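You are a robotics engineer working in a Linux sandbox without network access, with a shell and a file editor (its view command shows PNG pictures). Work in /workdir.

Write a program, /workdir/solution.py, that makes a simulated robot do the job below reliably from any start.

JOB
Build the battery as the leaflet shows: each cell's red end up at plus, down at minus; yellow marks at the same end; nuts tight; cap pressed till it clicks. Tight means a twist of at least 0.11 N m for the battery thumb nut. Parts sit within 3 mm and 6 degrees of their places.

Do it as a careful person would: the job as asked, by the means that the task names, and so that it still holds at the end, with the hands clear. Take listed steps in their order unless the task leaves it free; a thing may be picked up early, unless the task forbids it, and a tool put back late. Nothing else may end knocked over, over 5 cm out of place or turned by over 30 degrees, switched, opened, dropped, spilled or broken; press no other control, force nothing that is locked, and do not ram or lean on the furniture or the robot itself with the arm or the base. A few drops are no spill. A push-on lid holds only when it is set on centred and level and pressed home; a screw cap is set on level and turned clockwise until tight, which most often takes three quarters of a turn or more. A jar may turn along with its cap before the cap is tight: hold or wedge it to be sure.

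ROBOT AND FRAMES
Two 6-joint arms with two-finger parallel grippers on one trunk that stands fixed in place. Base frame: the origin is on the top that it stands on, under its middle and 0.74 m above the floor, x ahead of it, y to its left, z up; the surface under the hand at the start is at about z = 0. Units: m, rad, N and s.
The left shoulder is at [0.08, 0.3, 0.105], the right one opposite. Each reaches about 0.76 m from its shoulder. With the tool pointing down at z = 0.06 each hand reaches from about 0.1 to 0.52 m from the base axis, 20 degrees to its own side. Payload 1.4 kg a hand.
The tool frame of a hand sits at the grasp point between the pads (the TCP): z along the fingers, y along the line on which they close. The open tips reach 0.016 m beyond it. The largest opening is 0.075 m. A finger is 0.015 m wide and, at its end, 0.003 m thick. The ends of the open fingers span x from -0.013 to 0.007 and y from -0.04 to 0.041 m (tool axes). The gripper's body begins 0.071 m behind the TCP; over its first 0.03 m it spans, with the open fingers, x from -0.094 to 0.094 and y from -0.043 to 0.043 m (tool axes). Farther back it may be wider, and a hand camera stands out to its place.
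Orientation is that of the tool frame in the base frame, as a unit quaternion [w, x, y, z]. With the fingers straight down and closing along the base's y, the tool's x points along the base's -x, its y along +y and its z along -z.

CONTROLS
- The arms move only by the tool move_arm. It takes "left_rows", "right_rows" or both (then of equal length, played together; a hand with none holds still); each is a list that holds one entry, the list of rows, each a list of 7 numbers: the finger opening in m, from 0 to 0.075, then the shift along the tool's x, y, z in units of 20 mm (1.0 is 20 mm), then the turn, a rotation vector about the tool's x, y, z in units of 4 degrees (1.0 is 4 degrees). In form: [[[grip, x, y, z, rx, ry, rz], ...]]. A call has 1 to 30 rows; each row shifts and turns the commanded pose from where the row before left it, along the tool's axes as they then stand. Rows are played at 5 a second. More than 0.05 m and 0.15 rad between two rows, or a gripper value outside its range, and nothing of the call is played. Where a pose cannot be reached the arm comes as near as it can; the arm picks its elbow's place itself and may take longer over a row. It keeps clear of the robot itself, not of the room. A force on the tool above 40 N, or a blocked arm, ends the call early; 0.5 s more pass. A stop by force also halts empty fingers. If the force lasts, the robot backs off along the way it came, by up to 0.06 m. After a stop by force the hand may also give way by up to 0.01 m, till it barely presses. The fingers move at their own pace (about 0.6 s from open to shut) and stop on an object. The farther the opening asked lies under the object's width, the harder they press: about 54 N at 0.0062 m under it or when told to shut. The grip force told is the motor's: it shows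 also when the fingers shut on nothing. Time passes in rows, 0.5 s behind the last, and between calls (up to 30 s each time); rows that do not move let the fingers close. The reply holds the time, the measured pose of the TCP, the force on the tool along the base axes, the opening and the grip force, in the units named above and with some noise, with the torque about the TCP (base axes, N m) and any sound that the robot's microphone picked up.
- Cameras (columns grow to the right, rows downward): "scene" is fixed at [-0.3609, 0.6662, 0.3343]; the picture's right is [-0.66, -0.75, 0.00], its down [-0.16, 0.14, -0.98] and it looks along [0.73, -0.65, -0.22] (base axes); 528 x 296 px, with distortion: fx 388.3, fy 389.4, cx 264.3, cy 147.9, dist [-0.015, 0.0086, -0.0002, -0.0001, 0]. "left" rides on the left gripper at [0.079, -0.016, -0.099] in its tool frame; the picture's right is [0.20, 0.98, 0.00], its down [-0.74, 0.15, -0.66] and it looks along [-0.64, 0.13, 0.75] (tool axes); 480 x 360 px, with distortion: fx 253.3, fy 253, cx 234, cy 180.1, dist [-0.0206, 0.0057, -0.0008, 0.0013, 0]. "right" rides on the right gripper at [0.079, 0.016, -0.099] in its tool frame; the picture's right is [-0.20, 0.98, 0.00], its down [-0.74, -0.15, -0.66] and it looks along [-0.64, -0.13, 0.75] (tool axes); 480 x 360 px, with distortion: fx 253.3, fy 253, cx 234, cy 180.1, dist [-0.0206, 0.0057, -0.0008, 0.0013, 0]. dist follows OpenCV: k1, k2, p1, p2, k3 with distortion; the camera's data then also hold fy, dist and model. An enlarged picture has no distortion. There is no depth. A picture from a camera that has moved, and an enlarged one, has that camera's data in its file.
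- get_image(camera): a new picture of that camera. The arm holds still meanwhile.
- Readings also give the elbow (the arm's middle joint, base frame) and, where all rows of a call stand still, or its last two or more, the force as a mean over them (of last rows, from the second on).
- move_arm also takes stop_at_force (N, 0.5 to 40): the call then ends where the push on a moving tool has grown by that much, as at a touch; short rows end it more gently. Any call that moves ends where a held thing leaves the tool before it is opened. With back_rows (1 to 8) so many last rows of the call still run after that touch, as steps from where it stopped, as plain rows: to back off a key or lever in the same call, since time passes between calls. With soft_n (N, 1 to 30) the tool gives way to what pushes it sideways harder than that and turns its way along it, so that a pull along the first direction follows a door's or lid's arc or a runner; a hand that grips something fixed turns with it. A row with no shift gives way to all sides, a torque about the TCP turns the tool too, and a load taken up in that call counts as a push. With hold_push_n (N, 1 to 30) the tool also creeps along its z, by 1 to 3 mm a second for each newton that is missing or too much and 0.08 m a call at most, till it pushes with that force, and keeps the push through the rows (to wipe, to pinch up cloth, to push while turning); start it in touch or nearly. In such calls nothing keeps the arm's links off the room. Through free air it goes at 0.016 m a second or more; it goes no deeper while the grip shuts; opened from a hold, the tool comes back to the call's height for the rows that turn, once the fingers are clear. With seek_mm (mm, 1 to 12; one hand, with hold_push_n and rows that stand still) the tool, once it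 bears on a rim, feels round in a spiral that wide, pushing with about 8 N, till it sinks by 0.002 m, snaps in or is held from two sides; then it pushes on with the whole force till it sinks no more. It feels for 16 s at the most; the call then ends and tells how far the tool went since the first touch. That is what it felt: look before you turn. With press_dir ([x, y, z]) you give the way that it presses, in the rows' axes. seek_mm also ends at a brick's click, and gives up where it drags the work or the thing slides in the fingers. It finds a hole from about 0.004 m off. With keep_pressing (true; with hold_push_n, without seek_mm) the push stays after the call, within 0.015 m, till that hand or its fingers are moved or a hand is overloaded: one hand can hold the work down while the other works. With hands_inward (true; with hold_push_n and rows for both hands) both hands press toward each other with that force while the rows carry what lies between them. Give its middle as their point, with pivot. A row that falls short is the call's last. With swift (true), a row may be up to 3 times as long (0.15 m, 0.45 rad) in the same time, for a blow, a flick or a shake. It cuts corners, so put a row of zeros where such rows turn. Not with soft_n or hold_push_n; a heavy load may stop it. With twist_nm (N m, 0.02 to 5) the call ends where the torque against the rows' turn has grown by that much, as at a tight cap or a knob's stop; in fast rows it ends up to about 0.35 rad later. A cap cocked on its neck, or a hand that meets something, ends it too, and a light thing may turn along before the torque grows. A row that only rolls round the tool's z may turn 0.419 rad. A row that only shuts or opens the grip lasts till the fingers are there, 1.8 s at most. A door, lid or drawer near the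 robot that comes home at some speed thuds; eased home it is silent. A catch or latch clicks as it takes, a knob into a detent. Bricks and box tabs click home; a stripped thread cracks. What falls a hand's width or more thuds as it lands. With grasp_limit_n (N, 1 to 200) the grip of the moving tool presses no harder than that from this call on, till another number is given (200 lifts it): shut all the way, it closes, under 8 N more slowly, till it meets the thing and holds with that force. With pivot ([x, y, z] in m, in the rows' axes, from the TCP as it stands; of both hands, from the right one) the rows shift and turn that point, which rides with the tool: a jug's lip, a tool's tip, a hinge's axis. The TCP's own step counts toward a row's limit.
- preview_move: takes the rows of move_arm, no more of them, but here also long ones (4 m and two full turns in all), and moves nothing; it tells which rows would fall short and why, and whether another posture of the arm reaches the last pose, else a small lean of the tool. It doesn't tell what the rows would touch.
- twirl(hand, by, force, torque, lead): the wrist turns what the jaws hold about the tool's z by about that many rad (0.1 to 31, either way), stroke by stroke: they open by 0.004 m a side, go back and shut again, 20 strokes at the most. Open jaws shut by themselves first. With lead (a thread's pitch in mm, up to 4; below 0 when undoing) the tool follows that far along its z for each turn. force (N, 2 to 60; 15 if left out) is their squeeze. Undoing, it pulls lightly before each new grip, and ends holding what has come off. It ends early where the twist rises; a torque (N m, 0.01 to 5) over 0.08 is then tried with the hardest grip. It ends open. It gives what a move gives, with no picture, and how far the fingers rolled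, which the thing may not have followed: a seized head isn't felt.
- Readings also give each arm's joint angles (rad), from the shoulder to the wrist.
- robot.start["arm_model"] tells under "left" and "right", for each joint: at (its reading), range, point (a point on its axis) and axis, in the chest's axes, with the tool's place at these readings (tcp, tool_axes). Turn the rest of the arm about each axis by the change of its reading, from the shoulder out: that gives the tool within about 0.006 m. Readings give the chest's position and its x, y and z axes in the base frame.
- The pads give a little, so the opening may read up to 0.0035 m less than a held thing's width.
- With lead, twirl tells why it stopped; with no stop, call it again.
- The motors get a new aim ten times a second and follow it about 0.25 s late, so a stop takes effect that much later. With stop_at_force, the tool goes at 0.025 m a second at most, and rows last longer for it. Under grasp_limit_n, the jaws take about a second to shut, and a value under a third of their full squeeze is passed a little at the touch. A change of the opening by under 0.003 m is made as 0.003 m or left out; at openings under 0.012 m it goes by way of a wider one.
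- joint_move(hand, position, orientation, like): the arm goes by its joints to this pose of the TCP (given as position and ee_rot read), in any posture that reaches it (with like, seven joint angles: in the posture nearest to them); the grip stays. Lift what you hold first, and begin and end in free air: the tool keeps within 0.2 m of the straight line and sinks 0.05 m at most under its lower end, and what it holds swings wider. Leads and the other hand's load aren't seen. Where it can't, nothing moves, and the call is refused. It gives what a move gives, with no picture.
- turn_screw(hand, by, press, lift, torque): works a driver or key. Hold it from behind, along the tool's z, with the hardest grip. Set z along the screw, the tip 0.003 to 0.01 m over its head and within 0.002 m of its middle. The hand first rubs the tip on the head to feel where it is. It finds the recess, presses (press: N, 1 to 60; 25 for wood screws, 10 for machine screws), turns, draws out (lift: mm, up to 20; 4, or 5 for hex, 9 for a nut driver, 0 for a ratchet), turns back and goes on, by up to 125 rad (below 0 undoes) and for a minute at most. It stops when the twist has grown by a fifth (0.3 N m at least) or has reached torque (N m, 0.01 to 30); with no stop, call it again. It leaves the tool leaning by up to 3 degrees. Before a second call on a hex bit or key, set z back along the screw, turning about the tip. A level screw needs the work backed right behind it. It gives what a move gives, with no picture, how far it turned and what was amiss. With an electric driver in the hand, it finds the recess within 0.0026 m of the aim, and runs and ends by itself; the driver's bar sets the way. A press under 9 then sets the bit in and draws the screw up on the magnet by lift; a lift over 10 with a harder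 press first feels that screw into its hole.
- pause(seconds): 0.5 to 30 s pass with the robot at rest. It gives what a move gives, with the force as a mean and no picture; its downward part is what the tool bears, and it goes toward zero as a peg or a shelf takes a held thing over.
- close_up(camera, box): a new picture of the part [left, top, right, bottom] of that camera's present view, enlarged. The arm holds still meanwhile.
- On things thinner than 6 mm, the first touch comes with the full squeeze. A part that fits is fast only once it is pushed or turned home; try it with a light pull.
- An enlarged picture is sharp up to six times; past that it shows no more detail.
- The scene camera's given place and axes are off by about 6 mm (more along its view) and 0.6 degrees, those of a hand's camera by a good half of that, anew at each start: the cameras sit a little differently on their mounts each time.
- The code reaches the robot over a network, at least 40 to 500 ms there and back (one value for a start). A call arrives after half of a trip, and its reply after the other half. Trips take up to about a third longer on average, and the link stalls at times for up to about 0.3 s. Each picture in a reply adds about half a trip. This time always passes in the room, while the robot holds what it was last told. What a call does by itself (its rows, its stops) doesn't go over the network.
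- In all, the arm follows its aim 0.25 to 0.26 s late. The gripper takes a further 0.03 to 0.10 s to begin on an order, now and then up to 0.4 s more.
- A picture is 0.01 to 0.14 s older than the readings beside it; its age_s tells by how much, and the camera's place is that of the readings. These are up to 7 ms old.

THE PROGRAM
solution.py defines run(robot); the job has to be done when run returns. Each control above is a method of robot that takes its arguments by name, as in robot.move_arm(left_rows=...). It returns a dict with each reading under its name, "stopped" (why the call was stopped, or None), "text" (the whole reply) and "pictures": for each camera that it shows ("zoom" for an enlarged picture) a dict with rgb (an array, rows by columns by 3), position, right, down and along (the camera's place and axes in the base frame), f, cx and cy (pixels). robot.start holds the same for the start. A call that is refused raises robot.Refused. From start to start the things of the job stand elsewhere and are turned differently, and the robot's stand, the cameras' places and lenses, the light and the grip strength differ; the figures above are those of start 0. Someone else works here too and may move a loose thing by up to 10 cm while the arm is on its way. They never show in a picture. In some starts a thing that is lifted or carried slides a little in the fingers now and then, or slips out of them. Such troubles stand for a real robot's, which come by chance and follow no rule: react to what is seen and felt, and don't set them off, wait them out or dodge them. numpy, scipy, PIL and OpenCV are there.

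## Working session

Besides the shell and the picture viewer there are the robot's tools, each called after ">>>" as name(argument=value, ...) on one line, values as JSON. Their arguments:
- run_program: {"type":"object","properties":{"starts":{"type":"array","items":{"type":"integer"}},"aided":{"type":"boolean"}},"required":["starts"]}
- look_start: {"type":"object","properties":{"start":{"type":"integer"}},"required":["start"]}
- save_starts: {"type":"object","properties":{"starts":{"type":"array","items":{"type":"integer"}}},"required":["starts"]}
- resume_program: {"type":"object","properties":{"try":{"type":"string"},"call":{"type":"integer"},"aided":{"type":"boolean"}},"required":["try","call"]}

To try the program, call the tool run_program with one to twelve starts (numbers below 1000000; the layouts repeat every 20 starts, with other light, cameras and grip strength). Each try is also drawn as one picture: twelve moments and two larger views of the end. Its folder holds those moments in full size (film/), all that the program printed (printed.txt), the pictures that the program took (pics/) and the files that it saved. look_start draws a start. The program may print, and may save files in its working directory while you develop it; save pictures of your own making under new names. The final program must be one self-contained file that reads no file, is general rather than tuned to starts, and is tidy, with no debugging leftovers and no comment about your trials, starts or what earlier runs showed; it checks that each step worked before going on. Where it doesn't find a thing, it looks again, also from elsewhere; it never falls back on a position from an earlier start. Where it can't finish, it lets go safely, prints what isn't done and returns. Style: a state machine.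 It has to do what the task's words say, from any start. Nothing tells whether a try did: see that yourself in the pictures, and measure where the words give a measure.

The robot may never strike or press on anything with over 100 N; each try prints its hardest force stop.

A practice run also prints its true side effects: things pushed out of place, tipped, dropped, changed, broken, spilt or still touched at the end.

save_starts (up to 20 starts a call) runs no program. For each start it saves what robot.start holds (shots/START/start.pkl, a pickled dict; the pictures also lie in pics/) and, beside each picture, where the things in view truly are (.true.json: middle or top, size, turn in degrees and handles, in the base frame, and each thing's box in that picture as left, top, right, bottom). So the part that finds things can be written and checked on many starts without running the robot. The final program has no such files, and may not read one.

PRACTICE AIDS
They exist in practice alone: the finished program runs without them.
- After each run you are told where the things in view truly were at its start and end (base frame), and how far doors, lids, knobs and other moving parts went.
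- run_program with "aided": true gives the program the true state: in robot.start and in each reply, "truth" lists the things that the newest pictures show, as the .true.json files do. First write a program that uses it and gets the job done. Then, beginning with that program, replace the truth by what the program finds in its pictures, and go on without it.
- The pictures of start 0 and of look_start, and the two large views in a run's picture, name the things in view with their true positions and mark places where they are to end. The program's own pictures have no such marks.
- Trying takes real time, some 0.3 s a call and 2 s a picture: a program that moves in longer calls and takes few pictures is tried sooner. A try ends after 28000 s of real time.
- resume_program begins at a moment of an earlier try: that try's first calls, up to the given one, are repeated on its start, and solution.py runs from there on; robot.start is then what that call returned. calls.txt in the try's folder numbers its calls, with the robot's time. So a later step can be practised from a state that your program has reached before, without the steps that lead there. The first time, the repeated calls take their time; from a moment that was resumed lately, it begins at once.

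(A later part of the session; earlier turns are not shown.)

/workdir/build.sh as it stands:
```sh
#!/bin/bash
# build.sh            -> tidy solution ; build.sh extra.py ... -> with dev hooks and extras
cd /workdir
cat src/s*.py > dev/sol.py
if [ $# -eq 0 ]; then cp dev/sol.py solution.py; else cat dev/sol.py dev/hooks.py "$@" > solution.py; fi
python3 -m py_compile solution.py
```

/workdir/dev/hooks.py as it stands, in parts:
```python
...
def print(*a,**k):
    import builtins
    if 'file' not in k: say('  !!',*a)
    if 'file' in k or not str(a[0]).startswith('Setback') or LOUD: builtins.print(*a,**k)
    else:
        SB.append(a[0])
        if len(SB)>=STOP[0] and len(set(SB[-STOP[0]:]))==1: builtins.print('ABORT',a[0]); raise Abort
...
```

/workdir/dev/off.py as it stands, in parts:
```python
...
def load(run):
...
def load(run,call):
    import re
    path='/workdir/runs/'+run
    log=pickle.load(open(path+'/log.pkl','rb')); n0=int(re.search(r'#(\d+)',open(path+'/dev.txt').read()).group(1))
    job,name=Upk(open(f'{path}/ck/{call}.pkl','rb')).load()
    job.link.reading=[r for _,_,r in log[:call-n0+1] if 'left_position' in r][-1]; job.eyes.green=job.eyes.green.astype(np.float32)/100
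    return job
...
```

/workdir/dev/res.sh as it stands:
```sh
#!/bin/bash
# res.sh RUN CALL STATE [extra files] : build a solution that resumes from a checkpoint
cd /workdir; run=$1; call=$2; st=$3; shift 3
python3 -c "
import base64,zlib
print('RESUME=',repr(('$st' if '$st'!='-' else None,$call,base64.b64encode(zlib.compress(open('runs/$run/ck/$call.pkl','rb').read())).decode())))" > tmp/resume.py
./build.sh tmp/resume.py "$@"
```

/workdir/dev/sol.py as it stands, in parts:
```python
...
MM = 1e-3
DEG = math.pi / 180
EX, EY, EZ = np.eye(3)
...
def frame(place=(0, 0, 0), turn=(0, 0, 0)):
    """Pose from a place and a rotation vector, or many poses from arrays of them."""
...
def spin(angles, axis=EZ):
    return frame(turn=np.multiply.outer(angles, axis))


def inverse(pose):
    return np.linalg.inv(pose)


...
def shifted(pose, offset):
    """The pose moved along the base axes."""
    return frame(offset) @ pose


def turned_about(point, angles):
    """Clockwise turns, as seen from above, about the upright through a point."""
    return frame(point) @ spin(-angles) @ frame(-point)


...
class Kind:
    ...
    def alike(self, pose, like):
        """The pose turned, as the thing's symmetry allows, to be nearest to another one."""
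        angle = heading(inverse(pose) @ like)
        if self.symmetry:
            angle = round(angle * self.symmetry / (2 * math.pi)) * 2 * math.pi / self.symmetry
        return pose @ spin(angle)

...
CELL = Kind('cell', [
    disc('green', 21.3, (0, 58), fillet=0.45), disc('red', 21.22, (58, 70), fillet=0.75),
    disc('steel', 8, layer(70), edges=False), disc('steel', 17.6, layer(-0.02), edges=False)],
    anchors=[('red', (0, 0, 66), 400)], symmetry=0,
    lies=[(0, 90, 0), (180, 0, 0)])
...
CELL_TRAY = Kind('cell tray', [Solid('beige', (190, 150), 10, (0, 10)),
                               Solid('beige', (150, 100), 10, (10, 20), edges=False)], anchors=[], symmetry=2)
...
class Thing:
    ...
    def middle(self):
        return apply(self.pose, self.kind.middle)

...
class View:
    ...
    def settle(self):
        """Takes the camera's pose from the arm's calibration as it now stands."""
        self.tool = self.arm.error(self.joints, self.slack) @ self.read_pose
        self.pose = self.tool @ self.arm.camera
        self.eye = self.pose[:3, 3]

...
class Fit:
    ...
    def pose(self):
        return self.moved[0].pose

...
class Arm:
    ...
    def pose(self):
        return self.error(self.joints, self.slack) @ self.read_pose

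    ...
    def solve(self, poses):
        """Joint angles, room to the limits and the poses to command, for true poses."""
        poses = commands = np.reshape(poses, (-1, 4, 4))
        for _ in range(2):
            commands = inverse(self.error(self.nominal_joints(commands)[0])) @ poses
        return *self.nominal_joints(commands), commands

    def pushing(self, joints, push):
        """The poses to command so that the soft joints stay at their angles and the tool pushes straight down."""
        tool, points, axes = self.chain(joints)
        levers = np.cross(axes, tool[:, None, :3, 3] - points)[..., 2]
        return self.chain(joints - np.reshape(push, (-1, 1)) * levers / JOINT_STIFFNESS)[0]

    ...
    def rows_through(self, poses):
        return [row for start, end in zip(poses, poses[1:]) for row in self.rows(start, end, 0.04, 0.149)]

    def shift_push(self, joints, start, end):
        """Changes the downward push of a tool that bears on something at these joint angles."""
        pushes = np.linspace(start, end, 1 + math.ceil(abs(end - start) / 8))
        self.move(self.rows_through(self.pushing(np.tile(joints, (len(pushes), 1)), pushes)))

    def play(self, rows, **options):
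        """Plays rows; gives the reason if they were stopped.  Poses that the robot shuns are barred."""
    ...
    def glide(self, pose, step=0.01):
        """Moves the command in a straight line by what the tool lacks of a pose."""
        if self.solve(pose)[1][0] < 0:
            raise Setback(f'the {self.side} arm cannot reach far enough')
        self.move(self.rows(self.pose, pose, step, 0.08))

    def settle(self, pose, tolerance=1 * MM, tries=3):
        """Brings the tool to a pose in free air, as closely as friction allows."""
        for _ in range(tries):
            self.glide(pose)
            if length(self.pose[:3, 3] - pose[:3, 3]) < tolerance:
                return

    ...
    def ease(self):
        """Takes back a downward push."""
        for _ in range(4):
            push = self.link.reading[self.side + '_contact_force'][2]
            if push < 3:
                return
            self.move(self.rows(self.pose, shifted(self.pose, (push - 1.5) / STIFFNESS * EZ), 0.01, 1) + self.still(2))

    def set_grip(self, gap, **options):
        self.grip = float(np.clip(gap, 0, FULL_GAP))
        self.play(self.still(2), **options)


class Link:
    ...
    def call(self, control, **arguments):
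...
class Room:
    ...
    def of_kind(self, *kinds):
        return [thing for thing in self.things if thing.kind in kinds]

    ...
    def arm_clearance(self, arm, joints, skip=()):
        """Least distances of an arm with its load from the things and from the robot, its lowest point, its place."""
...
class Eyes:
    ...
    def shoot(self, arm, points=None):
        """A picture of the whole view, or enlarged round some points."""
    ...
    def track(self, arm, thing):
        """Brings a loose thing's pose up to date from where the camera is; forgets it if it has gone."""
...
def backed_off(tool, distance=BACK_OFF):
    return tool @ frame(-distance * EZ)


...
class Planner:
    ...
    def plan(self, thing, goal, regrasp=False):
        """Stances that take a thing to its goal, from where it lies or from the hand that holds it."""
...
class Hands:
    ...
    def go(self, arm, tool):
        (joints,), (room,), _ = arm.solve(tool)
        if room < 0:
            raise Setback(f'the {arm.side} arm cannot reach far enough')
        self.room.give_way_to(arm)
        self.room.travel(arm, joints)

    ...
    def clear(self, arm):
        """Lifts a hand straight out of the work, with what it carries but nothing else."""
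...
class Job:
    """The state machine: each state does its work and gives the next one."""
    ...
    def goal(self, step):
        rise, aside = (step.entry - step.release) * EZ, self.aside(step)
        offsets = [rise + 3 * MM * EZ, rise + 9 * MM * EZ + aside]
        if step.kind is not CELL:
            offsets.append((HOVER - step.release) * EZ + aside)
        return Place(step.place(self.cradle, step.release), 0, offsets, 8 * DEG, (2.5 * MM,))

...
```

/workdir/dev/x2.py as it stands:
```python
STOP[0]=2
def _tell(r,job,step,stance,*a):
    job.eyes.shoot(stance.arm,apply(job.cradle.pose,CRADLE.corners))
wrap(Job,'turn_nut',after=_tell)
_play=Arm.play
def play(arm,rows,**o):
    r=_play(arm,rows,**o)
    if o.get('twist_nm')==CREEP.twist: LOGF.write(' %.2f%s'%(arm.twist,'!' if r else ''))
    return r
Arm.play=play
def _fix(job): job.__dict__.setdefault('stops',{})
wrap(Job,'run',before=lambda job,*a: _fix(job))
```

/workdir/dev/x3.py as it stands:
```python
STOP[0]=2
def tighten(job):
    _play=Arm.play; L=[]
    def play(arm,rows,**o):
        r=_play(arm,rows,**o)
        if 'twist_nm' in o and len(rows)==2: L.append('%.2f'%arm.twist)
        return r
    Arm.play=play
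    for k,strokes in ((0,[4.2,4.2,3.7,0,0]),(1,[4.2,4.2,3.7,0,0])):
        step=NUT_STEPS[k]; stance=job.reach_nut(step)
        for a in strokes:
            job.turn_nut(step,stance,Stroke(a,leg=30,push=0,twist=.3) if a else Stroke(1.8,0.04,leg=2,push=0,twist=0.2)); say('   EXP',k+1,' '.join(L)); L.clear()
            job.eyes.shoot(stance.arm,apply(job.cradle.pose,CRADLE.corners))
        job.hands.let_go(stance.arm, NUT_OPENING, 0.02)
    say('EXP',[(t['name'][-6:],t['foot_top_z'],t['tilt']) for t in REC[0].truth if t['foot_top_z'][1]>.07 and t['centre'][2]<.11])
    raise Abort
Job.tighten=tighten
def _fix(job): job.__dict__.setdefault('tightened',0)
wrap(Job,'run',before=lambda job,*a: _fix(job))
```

```bash
cd /workdir && sed -n 150,232p src/s2_shapes.py; cat tmp/g1.py | head -30
```

```text
            rows = rows[(rows[:, 5] > 0) & np.all([solid.distance(above) > 0 for solid in self.bulk], axis=(0, 1))]
        self.patches = []
        for colour in np.unique(rows[:, 6]):
            own = rows[rows[:, 6] == colour]
            weight = own[:, 7].sum() ** 0.3
            own = own[RANDOM.permutation(len(own))[:120]]
            self.patches.append((int(colour), own[:, :3], own[:, 3:6], weight))
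        self.hull = np.vstack([points for solid in self.bulk for points in (
            solid.skin(max(pitch * 1.5, 7 * MM))[0], *(solid.rim[::3] + up * solid.half[2] * EZ for up in (1, -1)))])
        self.rests = [self.resting(frame(turn=np.array(turn) * DEG)) for turn in ((0, 0, 0), *lies)]

    def alike(self, pose, like):
        """The pose turned, as the thing's symmetry allows, to be nearest to another one."""
        angle = heading(inverse(pose) @ like)
        if self.symmetry:
            angle = round(angle * self.symmetry / (2 * math.pi)) * 2 * math.pi / self.symmetry
        return pose @ spin(angle)

    def resting(self, turn):
        """The turned thing with its middle over the origin and its lowest point at z = 0."""
        middle = apply(turn, self.middle)
        return shifted(turn, (-middle[0], -middle[1], -apply(turn, self.hull)[:, 2].min()))


ROD_X, ROD_TOP, CRADLE_TOP = 52, 96, 32
POCKETS = [(0, 12.5), (0, -12.5), (-25, 12.5), (-25, -12.5), (25, 12.5), (25, -12.5)]


def is_plus(pocket):
    """The red rings, as the leaflet has them with the yellow end towards +x."""
    return (pocket[0] == 0) == (pocket[1] > 0)


CRADLE = Kind('cradle', [
    Solid('slate', (81.8, 58), 5, (3, CRADLE_TOP), fillet=0.6), Solid('slate', (124, 58), 8, (0, 3), fillet=0.3),
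    disc('yellow', 14, (3, 19.6), (ROD_X, 0), fillet=0.4), disc('slate', 14, (3, 19.6), (-ROD_X, 0)),
    *[disc('rod', 4, (19.6, 84.4), (x, 0)) for x in (ROD_X, -ROD_X)],
    *[disc('white', 4.05, (84.4, 95), (x, 0)) for x in (ROD_X, -ROD_X)],
    *[disc('white', 2.4, (95, ROD_TOP), (x, 0), edges=False) for x in (ROD_X, -ROD_X)],
    *[disc('red' if is_plus(at) else 'white', 25.2, layer(CRADLE_TOP), at) for at in POCKETS],
    *[disc('dark', 21.6, layer(CRADLE_TOP, 2), at, edges=False) for at in POCKETS]],
    anchors=[('red', (0, 12.5, CRADLE_TOP), 120), ('yellow', (ROD_X, 0, 14), 250)])
CELL = Kind('cell', [
    disc('green', 21.3, (0, 58), fillet=0.45), disc('red', 21.22, (58, 70), fillet=0.75),
    disc('steel', 8, layer(70), edges=False), disc('steel', 17.6, layer(-0.02), edges=False)],
    anchors=[('red', (0, 0, 66), 400)], symmetry=0,
    lies=[(0, 90, 0), (180, 0, 0)])
HOLDER = Kind('top holder', [
    Solid('grey', (124, 58), 8.2, (0, 14), fillet=0.6),
    *[disc('yellow', 10, layer(14), (47, y)) for y in (17, -17)],
    *[disc('dark', 4.6, layer(14), (x, 0)) for x in (ROD_X, -ROD_X)],
    *[Solid('shade', (39.4, 12.4), 0, layer(14), (-12.5, y)) for y in (12.5, -12.5)],
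    Solid('shade', (17.4, 43.4), 0, layer(14), (22, 0))],
    anchors=[('yellow', (47, 17, 14), 78)])
BAR = Kind('link bar', [
    Solid('orange', (26, 11), 1, (2, 10), fillet=1), Solid('copper', (37.6, 10.8), 0.5, (0, 2.4), fillet=0.4)],
    anchors=[('orange', (0, 0, 6), 380)], symmetry=2, lies=[(90, 0, 0), (180, 0, 0)])
BLOCK = Kind('terminal block', [
    Solid('yellow', (8.1, 15.5), 1.5, (9.5, 22), fillet=0.85), Solid('board', (15.5, 41.7), 0.6, (0, 9.5), fillet=0.6),
    *[disc('steel', 5.4, layer(9.5), (0, y), edges=False) for y in (15, -15)]],
    anchors=[('yellow', (0, 0, 17), 200)], symmetry=2, lies=[(0, 90, 0)])
COVER = Kind('cover', [
    Solid('blue', (124, 58), 8.2, (0, 10), fillet=0.8), Solid('dark', (10.4, 18.4), 0, layer(10), (22, 0)),
    *[disc('navy', 4.7, layer(10), (x, 0)) for x in (ROD_X, -ROD_X)]],
    anchors=[('blue', (0, 0, 8), 7000)])
NUT = Kind('thumb nut', [
    disc('mirror', 17, (0, 12), edges=False), disc('steel', 17.4, layer(12)), disc('dark', 3.8, layer(12, 2))],
    anchors=[('steel', (0, 0, 11), 230), ('dark', (0, 0, 12), 11)], symmetry=0, lies=[(0, 90, 0)])
CAP = Kind('dust cap', [Solid('red', (14, 22), 2, (0, 13), fillet=1)],
           anchors=[('red', (0, 0, 6.5), 380)], symmetry=2, lies=[(0, 90, 0), (90, 0, 0)])
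KIT_TRAY = Kind('kit tray', [
    Solid('beige', (260, 220), 10, (0, 4)),
    *[Solid('beige', (244, 3.5), 0, (4, 10), (0, y)) for y in (108.2, -108.2)],
    *[Solid('beige', (3.5, 204), 0, (4, 10), (x, 0)) for x in (128.2, -128.2)],
    *[disc('beige', 6, (4, 10), (x, y), edges=False) for x in (125, -125) for y in (105, -105)]],
    anchors=[], symmetry=2)
CELL_TRAY = Kind('cell tray', [Solid('beige', (190, 150), 10, (0, 10)),
                               Solid('beige', (150, 100), 10, (10, 20), edges=False)], anchors=[], symmetry=2)
LEAFLET = Kind('leaflet', [Solid('paper', (325, 420), 0, (-150, 0), (162.5, 0))], anchors=[])
WALL = Kind('wall', [Solid('paper', (300, 3000), 0, (0, 1500), (150, 0))], anchors=[])
LEAFLET_SLOPE, LEAFLET_DEPTH = 54.5 * DEG, 0.193
TRAY_FLOOR = 4 * MM

import sys; sys.path.insert(0,'/workdir/dev')
from off import *
import json
def layout(n):
    T={}
    for f in glob.glob(f'/workdir/shots/{n}/**/*.true.json',recursive=True):
        d=json.load(open(f))
        for t in (d if isinstance(d,list) else d.get('things',d.get('truth'))): T[t['name'],tuple(np.round(t['centre'],3))]=t
    link=Link(Fake(pickle.load(open(f'/workdir/shots/{n}/start.pkl','rb')))); room=Room(link.arms); eyes=Eyes(link,room); room.doubt=.005
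    for t in T.values():
        if t['name'] not in TN: continue
        k=TN[t['name']]; R=spin(t['yaw']*DEG)
        if t.get('tilt',0)>60: R=R@frame(turn=(0,math.pi/2,0))
        room.things.append(Thing(k,frame(t['centre'])@R@frame(-k.middle)))
    if not room.of_kind(CRADLE): room.things.append(Thing(CRADLE,frame((.3,.12,0))))
    stand=frame((.53,-.03,0),(0,0,45*DEG)) if n in(16,18) else frame((.55,.1,0))
    room.screens=[Thing(LEAFLET, stand @ frame(-LEAFLET_DEPTH / 2 * EX, -LEAFLET_SLOPE * EY))]
    eyes.green=np.ones(FLOOR_GRID.shape[:2],np.float32)
    return link,room,eyes
if __name__=='__main__':
  print({k.name:len(g.poses) for k,g in GRIPS.items()})
  for n in map(int,sys.argv[1:]):
    link,room,eyes=layout(n); P=Planner(room,eyes); C=room.of_kind(CRADLE)[0].pose; s=f'{n}: '
    def go(t,pose,offs):
        global s
        t0=time.time()
        try: w=P.plan(t,Place(C@pose,0,offs,8*DEG,(2*MM,))); s+=' '.join('%s%.0f'%(x.arm.side[0],180-lean(x.tool)/DEG) for x in w)
        except Setback: s+='NONE'
        s+=' (%.1f)|'%(time.time()-t0); t.pose=C@pose
    cells=room.of_kind(CELL)
```

```bash
cd /workdir && cat > tmp/x1.py <<'E'
def xp(job):
    arm=job.arms[0]; H=job.hands
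    def show(tag):
        job.eyes.shoot(arm); job.eyes.wide_views.clear()
        T=REC[0].truth
        print(tag,'z%.1f'%(arm.pose[2,3]*1e3),[(t['centre'],t['yaw'],t['tilt'],t['foot_top_z']) for t in T if t['name']=='cell tray'],file=sys.stdout)
    job.part=[t for t in job.room.of_kind(CELL) if t not in job.build][0]
    way=job.planner.plan(job.part,job.goal(job.step)); st=way[0]; thing=job.part
    arm.set_grip(st.opening); H.go(arm,backed_off(st.tool)); planned=thing.pose; job.eyes.track(arm,thing)
    tool = thing.kind.alike(thing.pose, planned) @ inverse(planned) @ st.tool
    arm.settle(backed_off(tool, 0.014), 2 * MM, 2); arm.glide(backed_off(tool, 0.005)); arm.settle(tool, 0.8 * MM, 2); arm.set_grip(0)
    show('grip')
    arm.glide(shifted(arm.pose,0.014*EZ),0.005); show('lift')
    job.link.call('pause',seconds=10); show('pause')
    for k in range(3):
        arm.play([[0,0,0,0,0,0,s*2.1] for s in (1,-1,-1,1)*4]); show('twist')
    for k in range(2):
        arm.play([[0,0,0,s*.2,0,0,0] for s in (1,-1)*8]); show('bob')
    arm.glide(shifted(arm.pose,0.014*EZ),0.005); show('lift')
    for k in range(2):
        arm.play([[0,0,0,0,0,0,s*2.1] for s in (1,-1,-1,1)*4]); show('twist')
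Job.xp=xp
E
dev/res.sh 048_start28 494 xp tmp/x1.py
```

```text
(no output)
```

>>> resume_program(try="048_start28", call=494, aided=true)

```text
start 28: the program ran to its end; ended at 845 s after 29 calls; force stops 0; side effects: pack cell is still touched; picture: runs/049_start28/film.png
truly, at the start (base frame, m): cell cradle middle [0.247, 0.135, 0.048], turned 155.0 degrees; round cell middle [0.2, 0.389, 0.039], turned -12.0 degrees; round cell middle [0.276, 0.427, 0.04], turned 127.0 degrees; round cell middle [0.222, 0.345, 0.039], turned -90.0 degrees; round cell middle [0.282, 0.345, 0.039], turned -90.0 degrees; round cell middle [0.192, 0.305, 0.039], turned 133.0 degrees; round cell middle [0.282, 0.287, 0.039], turned -90.0 degrees; link bar middle [0.102, -0.166, 0.005], turned 141.0 degrees; link bar middle [0.218, -0.198, 0.009], turned -90.0 degrees; top holder middle [0.222, -0.08, 0.011], turned -90.0 degrees; terminal block middle [0.272, -0.178, 0.015], turned -90.0 degrees; battery cover middle [0.312, -0.08, 0.009], turned -90.0 degrees; battery thumb nut middle [0.35, -0.175, 0.01], turned 71.0 degrees; battery thumb nut middle [0.303, -0.213, 0.01], turned 99.0 degrees; dust cap middle [0.163, -0.103, 0.011], turned 98.0 degrees; cell tray middle [0.244, 0.345, 0.01], turned -90.0 degrees
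truly, at the end (base frame, m): cell cradle middle [0.246, 0.135, 0.048], turned 155.0 degrees; round cell middle [0.218, 0.134, 0.039], turned 9.0 degrees; round cell middle [0.278, 0.429, 0.065], turned 125.0 degrees; round cell middle [0.263, 0.112, 0.039], turned 54.0 degrees; round cell middle [0.274, 0.135, 0.039], turned -144.0 degrees; round cell middle [0.251, 0.146, 0.039], turned -82.0 degrees; round cell middle [0.241, 0.124, 0.039], turned -60.0 degrees; link bar middle [0.102, -0.166, 0.005], turned 141.0 degrees; link bar middle [0.218, -0.198, 0.009], turned -90.0 degrees; top holder middle [0.222, -0.08, 0.011], turned -90.0 degrees; terminal block middle [0.272, -0.178, 0.015], turned -90.0 degrees; battery cover middle [0.312, -0.08, 0.009], turned -90.0 degrees; battery thumb nut middle [0.35, -0.175, 0.01], turned 71.0 degrees; battery thumb nut middle [0.303, -0.213, 0.01], turned 99.0 degrees; dust cap middle [0.163, -0.103, 0.011], turned 98.0 degrees; cell tray middle [0.247, 0.346, 0.026], turned -89.0 degrees
grip z77.4 [([0.244, 0.345, 0.01], -90.0, 0, [0.0, 0.02])]
lift z87.4 [([0.246, 0.346, 0.016], -90.0, 4, [0.0, 0.033])]
pause z87.6 [([0.246, 0.346, 0.016], -90.0, 4, [0.0, 0.033])]
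twist z88.8 [([0.247, 0.346, 0.017], -90.0, 5, [0.0, 0.034])]
twist z89.0 [([0.246, 0.346, 0.017], -89.0, 5, [0.0, 0.035])]
twist z88.7 [([0.246, 0.346, 0.017], -89.0, 5, [0.0, 0.034])]
bob z86.6 [([0.246, 0.346, 0.015], -89.0, 4, [0.0, 0.031])]
bob z87.5 [([0.246, 0.345, 0.016], -89.0, 4, [0.0, 0.032])]
lift z100.3 [([0.245, 0.346, 0.024], -90.0, 10, [0.0, 0.049])]
twist z103.1 [([0.247, 0.346, 0.026], -89.0, 11, [0.0, 0.052])]
twist z102.4 [([0.247, 0.346, 0.026], -89.0, 11, [0.0, 0.052])]
0 setbacks
```

```bash
cd /workdir && grep -n "^take " runs/048_start28/dev.txt | head -3; python3 - <<'E'
s=open('/workdir/tmp/x1.py').read()
s=s[:s.index("    show('grip')")]
s=s.replace("job.part=[t for t in job.room.of_kind(CELL) if t not in job.build][0]","job.part=max(job.room.of_kind(CELL),key=lambda t:t.middle[1])")
open('/workdir/tmp/x2.py','w').write(s+'''    show('grip')
    for k in range(4): arm.glide(shifted(arm.pose,0.007*EZ),0.005); show('lift')
Job.xp=xp
''')
open('/workdir/tmp/x3.py','w').write(s+'''    show('grip')
    p0=arm.pose
    def cell(): print([(t['centre'],t['yaw'],t['tilt']) for t in REC[0].truth if t['name']=='round cell' and t['centre'][1]>.4],file=sys.stdout)
    cell()
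    for push in (10,):
      for dx in (-1,):
        arm.shift_push(arm.joints,0,push); show('push'); cell()
        st=arm.pose; an=np.linspace(0,1.5,13)
        ps=shifted(turned_about(st[:3,3],an)@st,np.outer(an/1.5*dx*.012,EX))
        arm.play(arm.rows_through(arm.pushing(arm.solve(ps)[0],push))); show('slide'); cell()
        arm.ease()
        arm.glide(shifted(arm.pose,0.014*EZ),0.005); show('lift'); cell()
Job.xp=xp
''')
E
dev/res.sh 048_start28 494 xp tmp/x3.py
```

```text
8:take #105 t194 r134 
24:take #142 t240 r161 
32:take #166 t286 r194 
```

>>> resume_program(try="048_start28", call=494, aided=true)

```text
start 28: the program ran to its end; ended at 807 s after 17 calls; force stops 0; side effects: pack cell is still touched; pack cell tray is still touched; picture: runs/050_start28/film.png
truly, at the start (base frame, m): cell cradle middle [0.247, 0.135, 0.048], turned 155.0 degrees; round cell middle [0.2, 0.389, 0.039], turned -12.0 degrees; round cell middle [0.276, 0.427, 0.04], turned 127.0 degrees; round cell middle [0.222, 0.345, 0.039], turned -90.0 degrees; round cell middle [0.282, 0.345, 0.039], turned -90.0 degrees; round cell middle [0.192, 0.305, 0.039], turned 133.0 degrees; round cell middle [0.282, 0.287, 0.039], turned -90.0 degrees; link bar middle [0.102, -0.166, 0.005], turned 141.0 degrees; link bar middle [0.218, -0.198, 0.009], turned -90.0 degrees; top holder middle [0.222, -0.08, 0.011], turned -90.0 degrees; terminal block middle [0.272, -0.178, 0.015], turned -90.0 degrees; battery cover middle [0.312, -0.08, 0.009], turned -90.0 degrees; battery thumb nut middle [0.35, -0.175, 0.01], turned 71.0 degrees; battery thumb nut middle [0.303, -0.213, 0.01], turned 99.0 degrees; dust cap middle [0.163, -0.103, 0.011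], turned 98.0 degrees; cell tray middle [0.244, 0.345, 0.01], turned -90.0 degrees
truly, at the end (base frame, m): cell cradle middle [0.246, 0.135, 0.048], turned 155.0 degrees; round cell middle [0.218, 0.134, 0.039], turned 9.0 degrees; round cell middle [0.275, 0.424, 0.046], turned 73.0 degrees; round cell middle [0.263, 0.112, 0.039], turned 54.0 degrees; round cell middle [0.274, 0.135, 0.039], turned -144.0 degrees; round cell middle [0.251, 0.146, 0.039], turned -82.0 degrees; round cell middle [0.241, 0.124, 0.039], turned -60.0 degrees; link bar middle [0.102, -0.166, 0.005], turned 141.0 degrees; link bar middle [0.218, -0.198, 0.009], turned -90.0 degrees; top holder middle [0.222, -0.08, 0.011], turned -90.0 degrees; terminal block middle [0.272, -0.178, 0.015], turned -90.0 degrees; battery cover middle [0.312, -0.08, 0.009], turned -90.0 degrees; battery thumb nut middle [0.35, -0.175, 0.01], turned 71.0 degrees; battery thumb nut middle [0.303, -0.213, 0.01], turned 99.0 degrees; dust cap middle [0.163, -0.103, 0.011], turned 98.0 degrees; cell tray middle [0.206, 0.37, 0.014], turned -119.0 degrees
grip z79.0 [([0.244, 0.346, 0.01], -90.0, 0, [0.0, 0.02])]
[([0.277, 0.428, 0.04], 125.0, 1)]
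push z77.9 [([0.244, 0.346, 0.01], -90.0, 0, [0.0, 0.02])]
[([0.277, 0.428, 0.039], 125.0, 1)]
slide z76.5 [([0.205, 0.373, 0.01], -118.0, 0, [0.0, 0.02])]
[([0.274, 0.429, 0.039], 75.0, 0)]
lift z83.5 [([0.206, 0.37, 0.014], -119.0, 2, [0.0, 0.027])]
[([0.275, 0.424, 0.046], 73.0, 0)]
0 setbacks
```

```bash
cd /workdir && dev/res.sh 048_start28 105 xp tmp/x2.py
```

```text
(no output)
```

>>> resume_program(try="048_start28", call=105, aided=true)

```text
start 28: the program ran to its end; ended at 216 s after 18 calls; force stops 0; side effects: pack cell is still touched; picture: runs/051_start28/film.png
truly, at the start (base frame, m): cell cradle middle [0.247, 0.135, 0.048], turned 155.0 degrees; round cell middle [0.2, 0.389, 0.039], turned -12.0 degrees; round cell middle [0.276, 0.427, 0.04], turned 127.0 degrees; round cell middle [0.222, 0.345, 0.039], turned -90.0 degrees; round cell middle [0.282, 0.345, 0.039], turned -90.0 degrees; round cell middle [0.192, 0.305, 0.039], turned 133.0 degrees; round cell middle [0.282, 0.287, 0.039], turned -90.0 degrees; link bar middle [0.102, -0.166, 0.005], turned 141.0 degrees; link bar middle [0.218, -0.198, 0.009], turned -90.0 degrees; top holder middle [0.222, -0.08, 0.011], turned -90.0 degrees; terminal block middle [0.272, -0.178, 0.015], turned -90.0 degrees; battery cover middle [0.312, -0.08, 0.009], turned -90.0 degrees; battery thumb nut middle [0.35, -0.175, 0.01], turned 71.0 degrees; battery thumb nut middle [0.303, -0.213, 0.01], turned 99.0 degrees; dust cap middle [0.163, -0.103, 0.011], turned 98.0 degrees; cell tray middle [0.244, 0.345, 0.01], turned -90.0 degrees
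truly, at the end (base frame, m): cell cradle middle [0.247, 0.135, 0.048], turned 155.0 degrees; round cell middle [0.195, 0.388, 0.046], turned -12.0 degrees; round cell middle [0.276, 0.426, 0.059], turned 127.0 degrees; round cell middle [0.217, 0.344, 0.048], turned -90.0 degrees; round cell middle [0.277, 0.343, 0.055], turned -90.0 degrees; round cell middle [0.187, 0.304, 0.043], turned 133.0 degrees; round cell middle [0.276, 0.286, 0.054], turned -90.0 degrees; link bar middle [0.102, -0.166, 0.005], turned 141.0 degrees; link bar middle [0.218, -0.198, 0.009], turned -90.0 degrees; top holder middle [0.222, -0.08, 0.011], turned -90.0 degrees; terminal block middle [0.272, -0.178, 0.015], turned -90.0 degrees; battery cover middle [0.312, -0.08, 0.009], turned -90.0 degrees; battery thumb nut middle [0.35, -0.175, 0.01], turned 71.0 degrees; battery thumb nut middle [0.303, -0.213, 0.01], turned 99.0 degrees; dust cap middle [0.163, -0.103, 0.011], turned 98.0 degrees; cell tray middle [0.242, 0.344, 0.022], turned -90.0 degrees
grip z79.1 [([0.244, 0.345, 0.01], -90.0, 0, [0.0, 0.02])]
lift z80.3 [([0.244, 0.345, 0.01], -90.0, 0, [0.0, 0.021])]
lift z86.7 [([0.244, 0.345, 0.014], -90.0, 2, [0.0, 0.028])]
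lift z92.5 [([0.243, 0.345, 0.018], -90.0, 4, [0.0, 0.036])]
lift z98.4 [([0.242, 0.344, 0.022], -90.0, 7, [0.0, 0.044])]
0 setbacks
```

```bash
cd /workdir && sed -n '/^class View/,/^def /p' src/s3_vision.py | grep -n "def \|self\.[a-z_]* =" | cut -c1-170; sed -n '/def look_up/,/return/p' src/s3_vision.py; grep -n "^def " src/s1_geom.py src/s2_shapes.py; sed -n '/^def turned_about/,/return/p;/^def around/,/return/p;/^def cast/,/"""$/p' src/s1_geom.py src/s2_shapes.py
```

```text
4:    def __init__(self, arm, picture):
5:        self.arm, self.joints, self.slack, self.read_pose = arm, arm.joints, arm.slack, arm.read_pose
6:        self.hand = hand_hulls(arm.gap)
7:        self.focal, self.centre = picture['f'], np.array([picture['cx'], picture['cy']])
8:        self.size = np.array(picture['rgb'].shape[1::-1])
9:        self.rgb = cv2.GaussianBlur(picture['rgb'].astype(np.float32), (0, 0), 0.7)
10:        self.features = colour_features(self.rgb)
12:        self.maps = {}
14:        self.free = self.mask([(self.tool, self.hand)])
16:    def colour_cast(self):
27:    def settle(self):
29:        self.tool = self.arm.error(self.joints, self.slack) @ self.read_pose
30:        self.pose = self.tool @ self.arm.camera
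31:        self.eye = self.pose[:3, 3]
33:    def project(self, points):
39:    def ray(self, pixel):
42:    def within(self, pixels, margin=0):
45:    def mask(self, bodies):
53:    def look_up(self, image, points):
59:    def colour_map(self, colour, grown=0):
71:    def shows_table(self):
74:    def shows_tray(self):
77:    def shows_print(self):
85:    def blobs(self, colour):
91:    def bodies(self, things):
94:    def colour_score(self, kind, poses, leeway=0.3 * MM):
107:    def edges(self, things, others):
128:    def find_edges(self, pixels, normals, inner, outer, windows):
155:    def __init__(self, things, views, others, pivot, spreads, windows=(4, 2.5, 1.5, 1, 0.6)):
156:        self.things, self.pivot = things, pivot
157:        self.moved = [Thing(thing.kind, thing.pose) for thing in things]
158:        self.step = np.zeros(7)
159:        self.support = self.count = 0
160:        self.covariance = np.diag(spreads ** 2)
164:            self.count = len(rows)
166:                self.support = 0
177:            self.support = np.mean((np.abs(gaps - jacobian @ delta) < 3 * noise) & (quality > 0.25))
180:            self.covariance = np.linalg.inv(information + prior)[:6, :6]
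183:    def motion(self):
187:    def pose(self):
190:    def measure(self, view, others, window):
210:    def accept(self):
215:def on_level(eye, ray, level=0.0):
    def look_up(self, image, points):
        """An image's values where points show, and which of the points are in free view."""
        pixels = self.project(points)[0]
        column, row = np.moveaxis(np.clip(pixels + 0.5, 0, self.size - 1).astype(int), -1, 0)
        return image[row, column], self.within(pixels) & (self.free[row, column] > 0)
src/s1_geom.py:30:def frame(place=(0, 0, 0), turn=(0, 0, 0)):
src/s1_geom.py:41:def frame_of_axes(x, y, z, place):
src/s1_geom.py:48:def spin(angles, axis=EZ):
src/s1_geom.py:52:def inverse(pose):
src/s1_geom.py:56:def apply(pose, points):
src/s1_geom.py:64:def turn_of(pose):
src/s1_geom.py:68:def change(start, end):
src/s1_geom.py:74:def nudged(pose, step):
src/s1_geom.py:78:def shifted(pose, offset):
src/s1_geom.py:83:def turned_about(point, angles):
src/s1_geom.py:88:def length(vectors):
src/s1_geom.py:92:def unit(vectors):
src/s1_geom.py:96:def heading(pose):
src/s1_geom.py:100:def lean(pose):
src/s1_geom.py:105:def around(point, radius):
src/s1_geom.py:110:def spread(shift_mm, turn_deg):
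src/s2_shapes.py:116:def disc(colour, diameter, z, at=(0, 0), **options):
src/s2_shapes.py:120:def layer(z, number=1):
src/s2_shapes.py:178:def is_plus(pocket):
src/s2_shapes.py:258:def hand_hulls(gap):
src/s2_shapes.py:269:def hand_spheres(gap):
def turned_about(point, angles):
    """Clockwise turns, as seen from above, about the upright through a point."""
    return frame(point) @ spin(-angles) @ frame(-point)
def around(point, radius):
    """The point and six others at a distance from it."""
    return point + radius * np.r_[np.zeros((1, 3)), np.eye(3), -np.eye(3)]
```

```bash
cd /workdir && python3 - <<'E'
s=open('/workdir/tmp/x1.py').read()
s=s[:s.index("    show('grip')")]
s=s.replace("job.part=[t for t in job.room.of_kind(CELL) if t not in job.build][0]","job.part=max(job.room.of_kind(CELL),key=lambda t:t.middle[1])")
open('/workdir/tmp/x3.py','w').write(s+'''    show('grip')
    def cell(): print([(t['centre'],t['yaw'],t['tilt']) for t in REC[0].truth if t['name']=='round cell' and t['centre'][1]>.4],arm.link.reading['left_contact_force'],file=sys.stdout)
    arm.held,arm.width=thing,st.width; arm.hold=arm.first_hold=inverse(arm.pose)@thing.pose
    push=6; way=SIGN*EX; pivot=thing.pose[:3,3]+way*.0106; s0=arm.pose
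    an=np.linspace(0,40*DEG,13); ps=frame(pivot)@spin(an,np.cross(EZ,way))@frame(-pivot)@s0
    jj,rm,_=arm.solve(ps); print(rm.min(),job.room.arm_clearance(arm,jj,job.room.of_kind(CELL_TRAY))[0].min(0),file=sys.stdout)
    arm.shift_push(jj[0],0,push); cm=arm.pushing(jj,push)
    for k in (0,4,8):
        arm.play(arm.rows_through(cm[k:k+5])); show('lean'); cell()
    arm.shift_push(jj[-1],push,0)
    arm.glide(shifted(arm.pose,0.02*EZ),0.005); show('lift'); cell()
Job.xp=xp
SIGN=1
''')
E
dev/res.sh 048_start28 494 xp tmp/x3.py
```

```text
(no output)
```

>>> resume_program(try="048_start28", call=494, aided=true)

```text
start 28: the program ran to its end; ended at 1026 s after 145 calls; force stops 0; side effects: pack cell is still touched; picture: runs/052_start28/film.png
truly, at the start (base frame, m): cell cradle middle [0.247, 0.135, 0.048], turned 155.0 degrees; round cell middle [0.2, 0.389, 0.039], turned -12.0 degrees; round cell middle [0.276, 0.427, 0.04], turned 127.0 degrees; round cell middle [0.222, 0.345, 0.039], turned -90.0 degrees; round cell middle [0.282, 0.345, 0.039], turned -90.0 degrees; round cell middle [0.192, 0.305, 0.039], turned 133.0 degrees; round cell middle [0.282, 0.287, 0.039], turned -90.0 degrees; link bar middle [0.102, -0.166, 0.005], turned 141.0 degrees; link bar middle [0.218, -0.198, 0.009], turned -90.0 degrees; top holder middle [0.222, -0.08, 0.011], turned -90.0 degrees; terminal block middle [0.272, -0.178, 0.015], turned -90.0 degrees; battery cover middle [0.312, -0.08, 0.009], turned -90.0 degrees; battery thumb nut middle [0.35, -0.175, 0.01], turned 71.0 degrees; battery thumb nut middle [0.303, -0.213, 0.01], turned 99.0 degrees; dust cap middle [0.163, -0.103, 0.011], turned 98.0 degrees; cell tray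 middle [0.244, 0.345, 0.01], turned -90.0 degrees
truly, at the end (base frame, m): cell cradle middle [0.221, 0.047, 0.029], turned -174.0 degrees; round cell middle [0.196, 0.051, 0.015], turned 4.0 degrees; round cell middle [0.216, 0.298, 0.186], turned 141.0 degrees; round cell middle [0.245, 0.057, 0.015], turned -9.0 degrees; round cell middle [0.233, -0.016, 0.014], turned 91.0 degrees; round cell middle [0.175, -0.034, 0.018], turned -6.0 degrees; round cell middle [0.22, 0.054, 0.015], turned 7.0 degrees; link bar middle [0.102, -0.166, 0.005], turned 141.0 degrees; link bar middle [0.218, -0.198, 0.009], turned -90.0 degrees; top holder middle [0.222, -0.089, 0.011], turned -87.0 degrees; terminal block middle [0.272, -0.178, 0.015], turned -90.0 degrees; battery cover middle [0.312, -0.08, 0.009], turned -90.0 degrees; battery thumb nut middle [0.35, -0.175, 0.01], turned 71.0 degrees; dust cap middle [0.163, -0.103, 0.011], turned 98.0 degrees; battery kit tray middle [0.254, -0.13, 0.005], turned -90.0 degrees; cell tray middle [0.283, 0.28, 0.01], turned -71.0 degrees
grip z77.1 [([0.244, 0.345, 0.01], -90.0, 0, [0.0, 0.02])]
-0.25885425536650697 [0.0041 0.1243]
lean z76.0 [([0.244, 0.345, 0.01], -90.0, 0, [0.0, 0.02])]
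[([0.284, 0.427, 0.04], 124.0, 14)] [-7.0, 0.3, 3.8]
lean z72.7 [([0.244, 0.345, 0.01], -90.0, 0, [0.0, 0.02])]
[([0.292, 0.427, 0.039], 122.0, 27)] [-3.5, 0.5, 5.7]
lean z68.4 [([0.246, 0.348, 0.01], -91.0, 0, [0.0, 0.02])]
[([0.301, 0.428, 0.038], 117.0, 36)] [-9.5, -4.2, 7.8]
ABORT Setback: the cradle was not found again.
7 setbacks
```

```bash
cd /workdir && python3 - <<'E'
import pickle,cv2,numpy as np
log=pickle.load(open('runs/052_start28/log.pkl','rb'))
ims=[]
for i,(n,k,r) in enumerate(log[:32]):
    if n=='close_up':
        ims.append(cv2.resize(r['pictures']['zoom']['rgb'][...,::-1],(480,360))); cv2.putText(ims[-1],str(i),(3,14),0,.5,(255,255,255),1)
        print(i,[(t['centre'],t['tilt'],t['foot_top_z']) for t in r['truth'] if t['name']=='cell tray' or t['name']=='round cell' and t['centre'][2]>.0395])
ims=(ims+[ims[0]*0]*6)[:6]
cv2.imwrite('tmp/a.png',np.vstack([np.hstack(ims[:3]),np.hstack(ims[3:])]))
E
head -c 700 runs/052_start28/dev.txt | tr '\n' '|' | tail -c 400
```

```text
3 [([0.276, 0.427, 0.04], 1, [0.005, 0.075]), ([0.244, 0.345, 0.01], 0, [0.0, 0.02])]
9 [([0.277, 0.428, 0.04], 1, [0.005, 0.075]), ([0.244, 0.345, 0.01], 0, [0.0, 0.02])]
12 [([0.284, 0.427, 0.04], 14, [0.003, 0.078]), ([0.244, 0.345, 0.01], 0, [0.0, 0.02])]
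14 [([0.244, 0.345, 0.01], 0, [0.0, 0.02])]
16 [([0.246, 0.348, 0.01], 0, [0.0, 0.02])]
22 [([0.246, 0.187, 0.085], 3, [0.05, 0.121]), ([0.162, 0.166, 0.041], 23, [0.0, 0.081])]
23 [([0.246, 0.187, 0.085], 3, [0.05, 0.121]), ([0.162, 0.166, 0.041], 23, [0.0, 0.081])]
28 [([0.216, 0.299, 0.184], 19, [0.147, 0.222]), ([0.283, 0.28, 0.01], 0, [0.0, 0.02])]
30 [([0.216, 0.299, 0.185], 19, [0.147, 0.223]), ([0.283, 0.28, 0.01], 0, [0.0, 0.02])]
0.00 n481 [-1.0, 1.3, -0.0] [-0.0, -0.0, 7.6] wide|  !! Setback: the cradle is no longer where it was.|recover #517 t816 r27 |  !! Setback: the cradle was not found again.|recover #543 t862 r74 |  !! Setback: the cradle was not found again.|recover #568 t910 r117 |  !! Setback: the cradle was not found again.|recover #592 t950 r156 |  !! Setback: the cradle was not found again.|recover #615 t987 r
```

View /workdir/tmp/a.png

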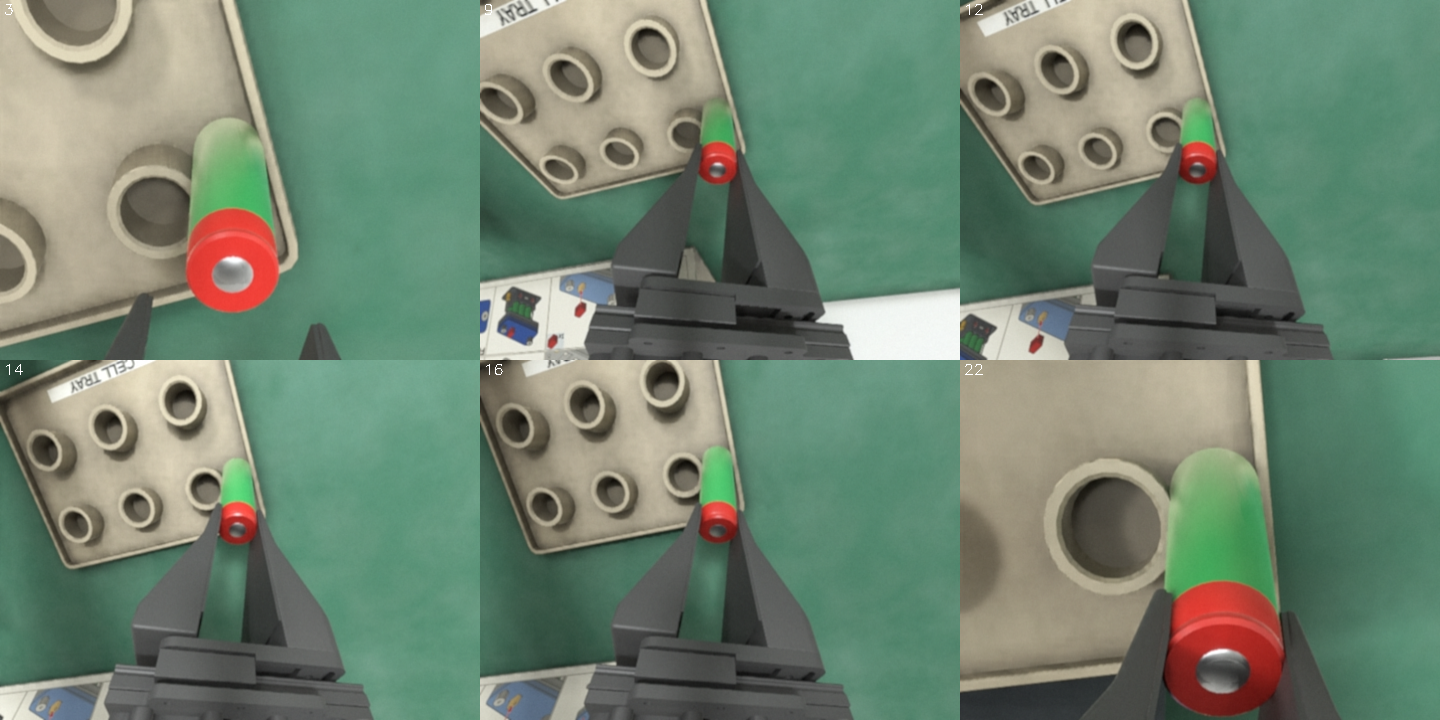

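```bash
cd /workdir && sed -i 's/^SIGN=1/SIGN=-1/; s/^Job.xp=xp/def xq(job):\n    try: xp(job)\n    except Setback as e: print("FAILED",e)\nJob.xp=xq/' tmp/x3.py && dev/res.sh 048_start28 494 xp tmp/x3.py
```

```text
(no output)
```

>>> resume_program(try="048_start28", call=494, aided=true)

```text
start 28: the program ran to its end; ended at 808 s after 19 calls; force stops 0; side effects: pack cell is still touched; picture: runs/053_start28/film.png
truly, at the start (base frame, m): cell cradle middle [0.247, 0.135, 0.048], turned 155.0 degrees; round cell middle [0.2, 0.389, 0.039], turned -12.0 degrees; round cell middle [0.276, 0.427, 0.04], turned 127.0 degrees; round cell middle [0.222, 0.345, 0.039], turned -90.0 degrees; round cell middle [0.282, 0.345, 0.039], turned -90.0 degrees; round cell middle [0.192, 0.305, 0.039], turned 133.0 degrees; round cell middle [0.282, 0.287, 0.039], turned -90.0 degrees; link bar middle [0.102, -0.166, 0.005], turned 141.0 degrees; link bar middle [0.218, -0.198, 0.009], turned -90.0 degrees; top holder middle [0.222, -0.08, 0.011], turned -90.0 degrees; terminal block middle [0.272, -0.178, 0.015], turned -90.0 degrees; battery cover middle [0.312, -0.08, 0.009], turned -90.0 degrees; battery thumb nut middle [0.35, -0.175, 0.01], turned 71.0 degrees; battery thumb nut middle [0.303, -0.213, 0.01], turned 99.0 degrees; dust cap middle [0.163, -0.103, 0.011], turned 98.0 degrees; cell tray middle [0.244, 0.345, 0.01], turned -90.0 degrees
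truly, at the end (base frame, m): cell cradle middle [0.246, 0.135, 0.048], turned 155.0 degrees; round cell middle [0.218, 0.134, 0.039], turned 9.0 degrees; round cell middle [0.246, 0.423, 0.05], turned 119.0 degrees; round cell middle [0.263, 0.112, 0.039], turned 54.0 degrees; round cell middle [0.274, 0.135, 0.039], turned -144.0 degrees; round cell middle [0.251, 0.146, 0.039], turned -82.0 degrees; round cell middle [0.241, 0.124, 0.039], turned -60.0 degrees; link bar middle [0.102, -0.166, 0.005], turned 141.0 degrees; link bar middle [0.218, -0.198, 0.009], turned -90.0 degrees; top holder middle [0.222, -0.08, 0.011], turned -90.0 degrees; terminal block middle [0.272, -0.178, 0.015], turned -90.0 degrees; battery cover middle [0.312, -0.08, 0.009], turned -90.0 degrees; battery thumb nut middle [0.35, -0.175, 0.01], turned 71.0 degrees; battery thumb nut middle [0.303, -0.213, 0.01], turned 99.0 degrees; dust cap middle [0.163, -0.103, 0.011], turned 98.0 degrees; cell tray middle [0.236, 0.341, 0.017], turned -90.0 degrees
grip z76.7 [([0.244, 0.345, 0.01], -90.0, 0, [0.0, 0.02])]
0.4152508771067285 [0.0041 0.0468]
lean z75.6 [([0.244, 0.345, 0.01], -90.0, 0, [0.0, 0.02])]
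[([0.269, 0.427, 0.04], 124.0, 12)] [3.3, 1.0, 6.1]
lean z71.9 [([0.244, 0.345, 0.01], -90.0, 0, [0.0, 0.02])]
[([0.261, 0.427, 0.039], 122.0, 26)] [2.6, 0.7, 7.0]
lean z64.6 [([0.243, 0.345, 0.01], -90.0, 0, [0.0, 0.02])]
[([0.253, 0.427, 0.037], 118.0, 40)] [2.4, 0.3, 4.4]
lift z79.0 [([0.236, 0.341, 0.018], -90.0, 4, [0.0, 0.035])]
[([0.246, 0.423, 0.05], 119.0, 38)] [-0.3, -0.6, -2.9]
0 setbacks
```

```bash
cd /workdir && python3 - <<'E'
s=open('/workdir/tmp/x3.py').read()
s=s.replace('40*DEG,13','52*DEG,13').replace("for k in (0,4,8):\n        arm.play(arm.rows_through(cm[k:k+5])); show('lean'); cell()","arm.play(arm.rows_through(cm)); show('lean'); cell()")
s=s.replace("    arm.glide(shifted(arm.pose,0.02*EZ)","""    s1=arm.pose; pv=thing.pose[:3,3]; print(pv,file=sys.stdout)
    ps=shifted(frame(pv)@spin(-an,np.cross(EZ,way))@frame(-pv)@s1,np.outer(np.minimum(an*10,1)*.003,EZ)); cm=arm.solve(ps)[2]
    for k in (0,6): arm.play(arm.rows_through(cm[k:k+7])); show('back'); cell()
    arm.glide(shifted(arm.pose,0.02*EZ)""")
open('/workdir/tmp/x3.py','w').write(s)
E
dev/res.sh 048_start28 494 xp tmp/x3.py
```

```text
(no output)
```

>>> resume_program(try="048_start28", call=494, aided=true)

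```text
start 28: the program ran to its end; ended at 810 s after 18 calls; force stops 0; side effects: pack cell is still touched; picture: runs/054_start28/film.png
truly, at the start (base frame, m): cell cradle middle [0.247, 0.135, 0.048], turned 155.0 degrees; round cell middle [0.2, 0.389, 0.039], turned -12.0 degrees; round cell middle [0.276, 0.427, 0.04], turned 127.0 degrees; round cell middle [0.222, 0.345, 0.039], turned -90.0 degrees; round cell middle [0.282, 0.345, 0.039], turned -90.0 degrees; round cell middle [0.192, 0.305, 0.039], turned 133.0 degrees; round cell middle [0.282, 0.287, 0.039], turned -90.0 degrees; link bar middle [0.102, -0.166, 0.005], turned 141.0 degrees; link bar middle [0.218, -0.198, 0.009], turned -90.0 degrees; top holder middle [0.222, -0.08, 0.011], turned -90.0 degrees; terminal block middle [0.272, -0.178, 0.015], turned -90.0 degrees; battery cover middle [0.312, -0.08, 0.009], turned -90.0 degrees; battery thumb nut middle [0.35, -0.175, 0.01], turned 71.0 degrees; battery thumb nut middle [0.303, -0.213, 0.01], turned 99.0 degrees; dust cap middle [0.163, -0.103, 0.011], turned 98.0 degrees; cell tray middle [0.244, 0.345, 0.01], turned -90.0 degrees
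truly, at the end (base frame, m): cell cradle middle [0.246, 0.135, 0.048], turned 155.0 degrees; round cell middle [0.218, 0.134, 0.039], turned 9.0 degrees; round cell middle [0.274, 0.428, 0.066], turned 124.0 degrees; round cell middle [0.263, 0.112, 0.039], turned 54.0 degrees; round cell middle [0.274, 0.135, 0.039], turned -144.0 degrees; round cell middle [0.251, 0.146, 0.039], turned -82.0 degrees; round cell middle [0.241, 0.124, 0.039], turned -60.0 degrees; link bar middle [0.102, -0.166, 0.005], turned 141.0 degrees; link bar middle [0.218, -0.198, 0.009], turned -90.0 degrees; top holder middle [0.222, -0.08, 0.011], turned -90.0 degrees; terminal block middle [0.272, -0.178, 0.015], turned -90.0 degrees; battery cover middle [0.312, -0.08, 0.009], turned -90.0 degrees; battery thumb nut middle [0.35, -0.175, 0.01], turned 71.0 degrees; battery thumb nut middle [0.303, -0.213, 0.01], turned 99.0 degrees; dust cap middle [0.163, -0.103, 0.011], turned 98.0 degrees; cell tray middle [0.244, 0.346, 0.01], turned -90.0 degrees
grip z78.9 [([0.244, 0.346, 0.01], -90.0, 0, [0.0, 0.02])]
0.34330974681545534 [0.0041 0.0242]
lean z56.2 [([0.244, 0.346, 0.01], -90.0, 0, [0.0, 0.02])]
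[([0.246, 0.428, 0.033], 111.0, 53)] [-0.6, 3.5, 6.3]
[0.2762 0.4326 0.0112]
back z78.7 [([0.244, 0.346, 0.01], -90.0, 0, [0.0, 0.02])]
[([0.255, 0.428, 0.043], 121.0, 27)] [-2.2, -0.9, 0.2]
back z88.6 [([0.244, 0.346, 0.01], -90.0, 0, [0.0, 0.02])]
[([0.273, 0.429, 0.049], 124.0, 3)] [-3.4, -0.8, -2.5]
lift z105.4 [([0.244, 0.346, 0.01], -90.0, 0, [0.0, 0.02])]
[([0.274, 0.428, 0.066], 124.0, 3)] [0.7, 0.4, -0.7]
0 setbacks
```

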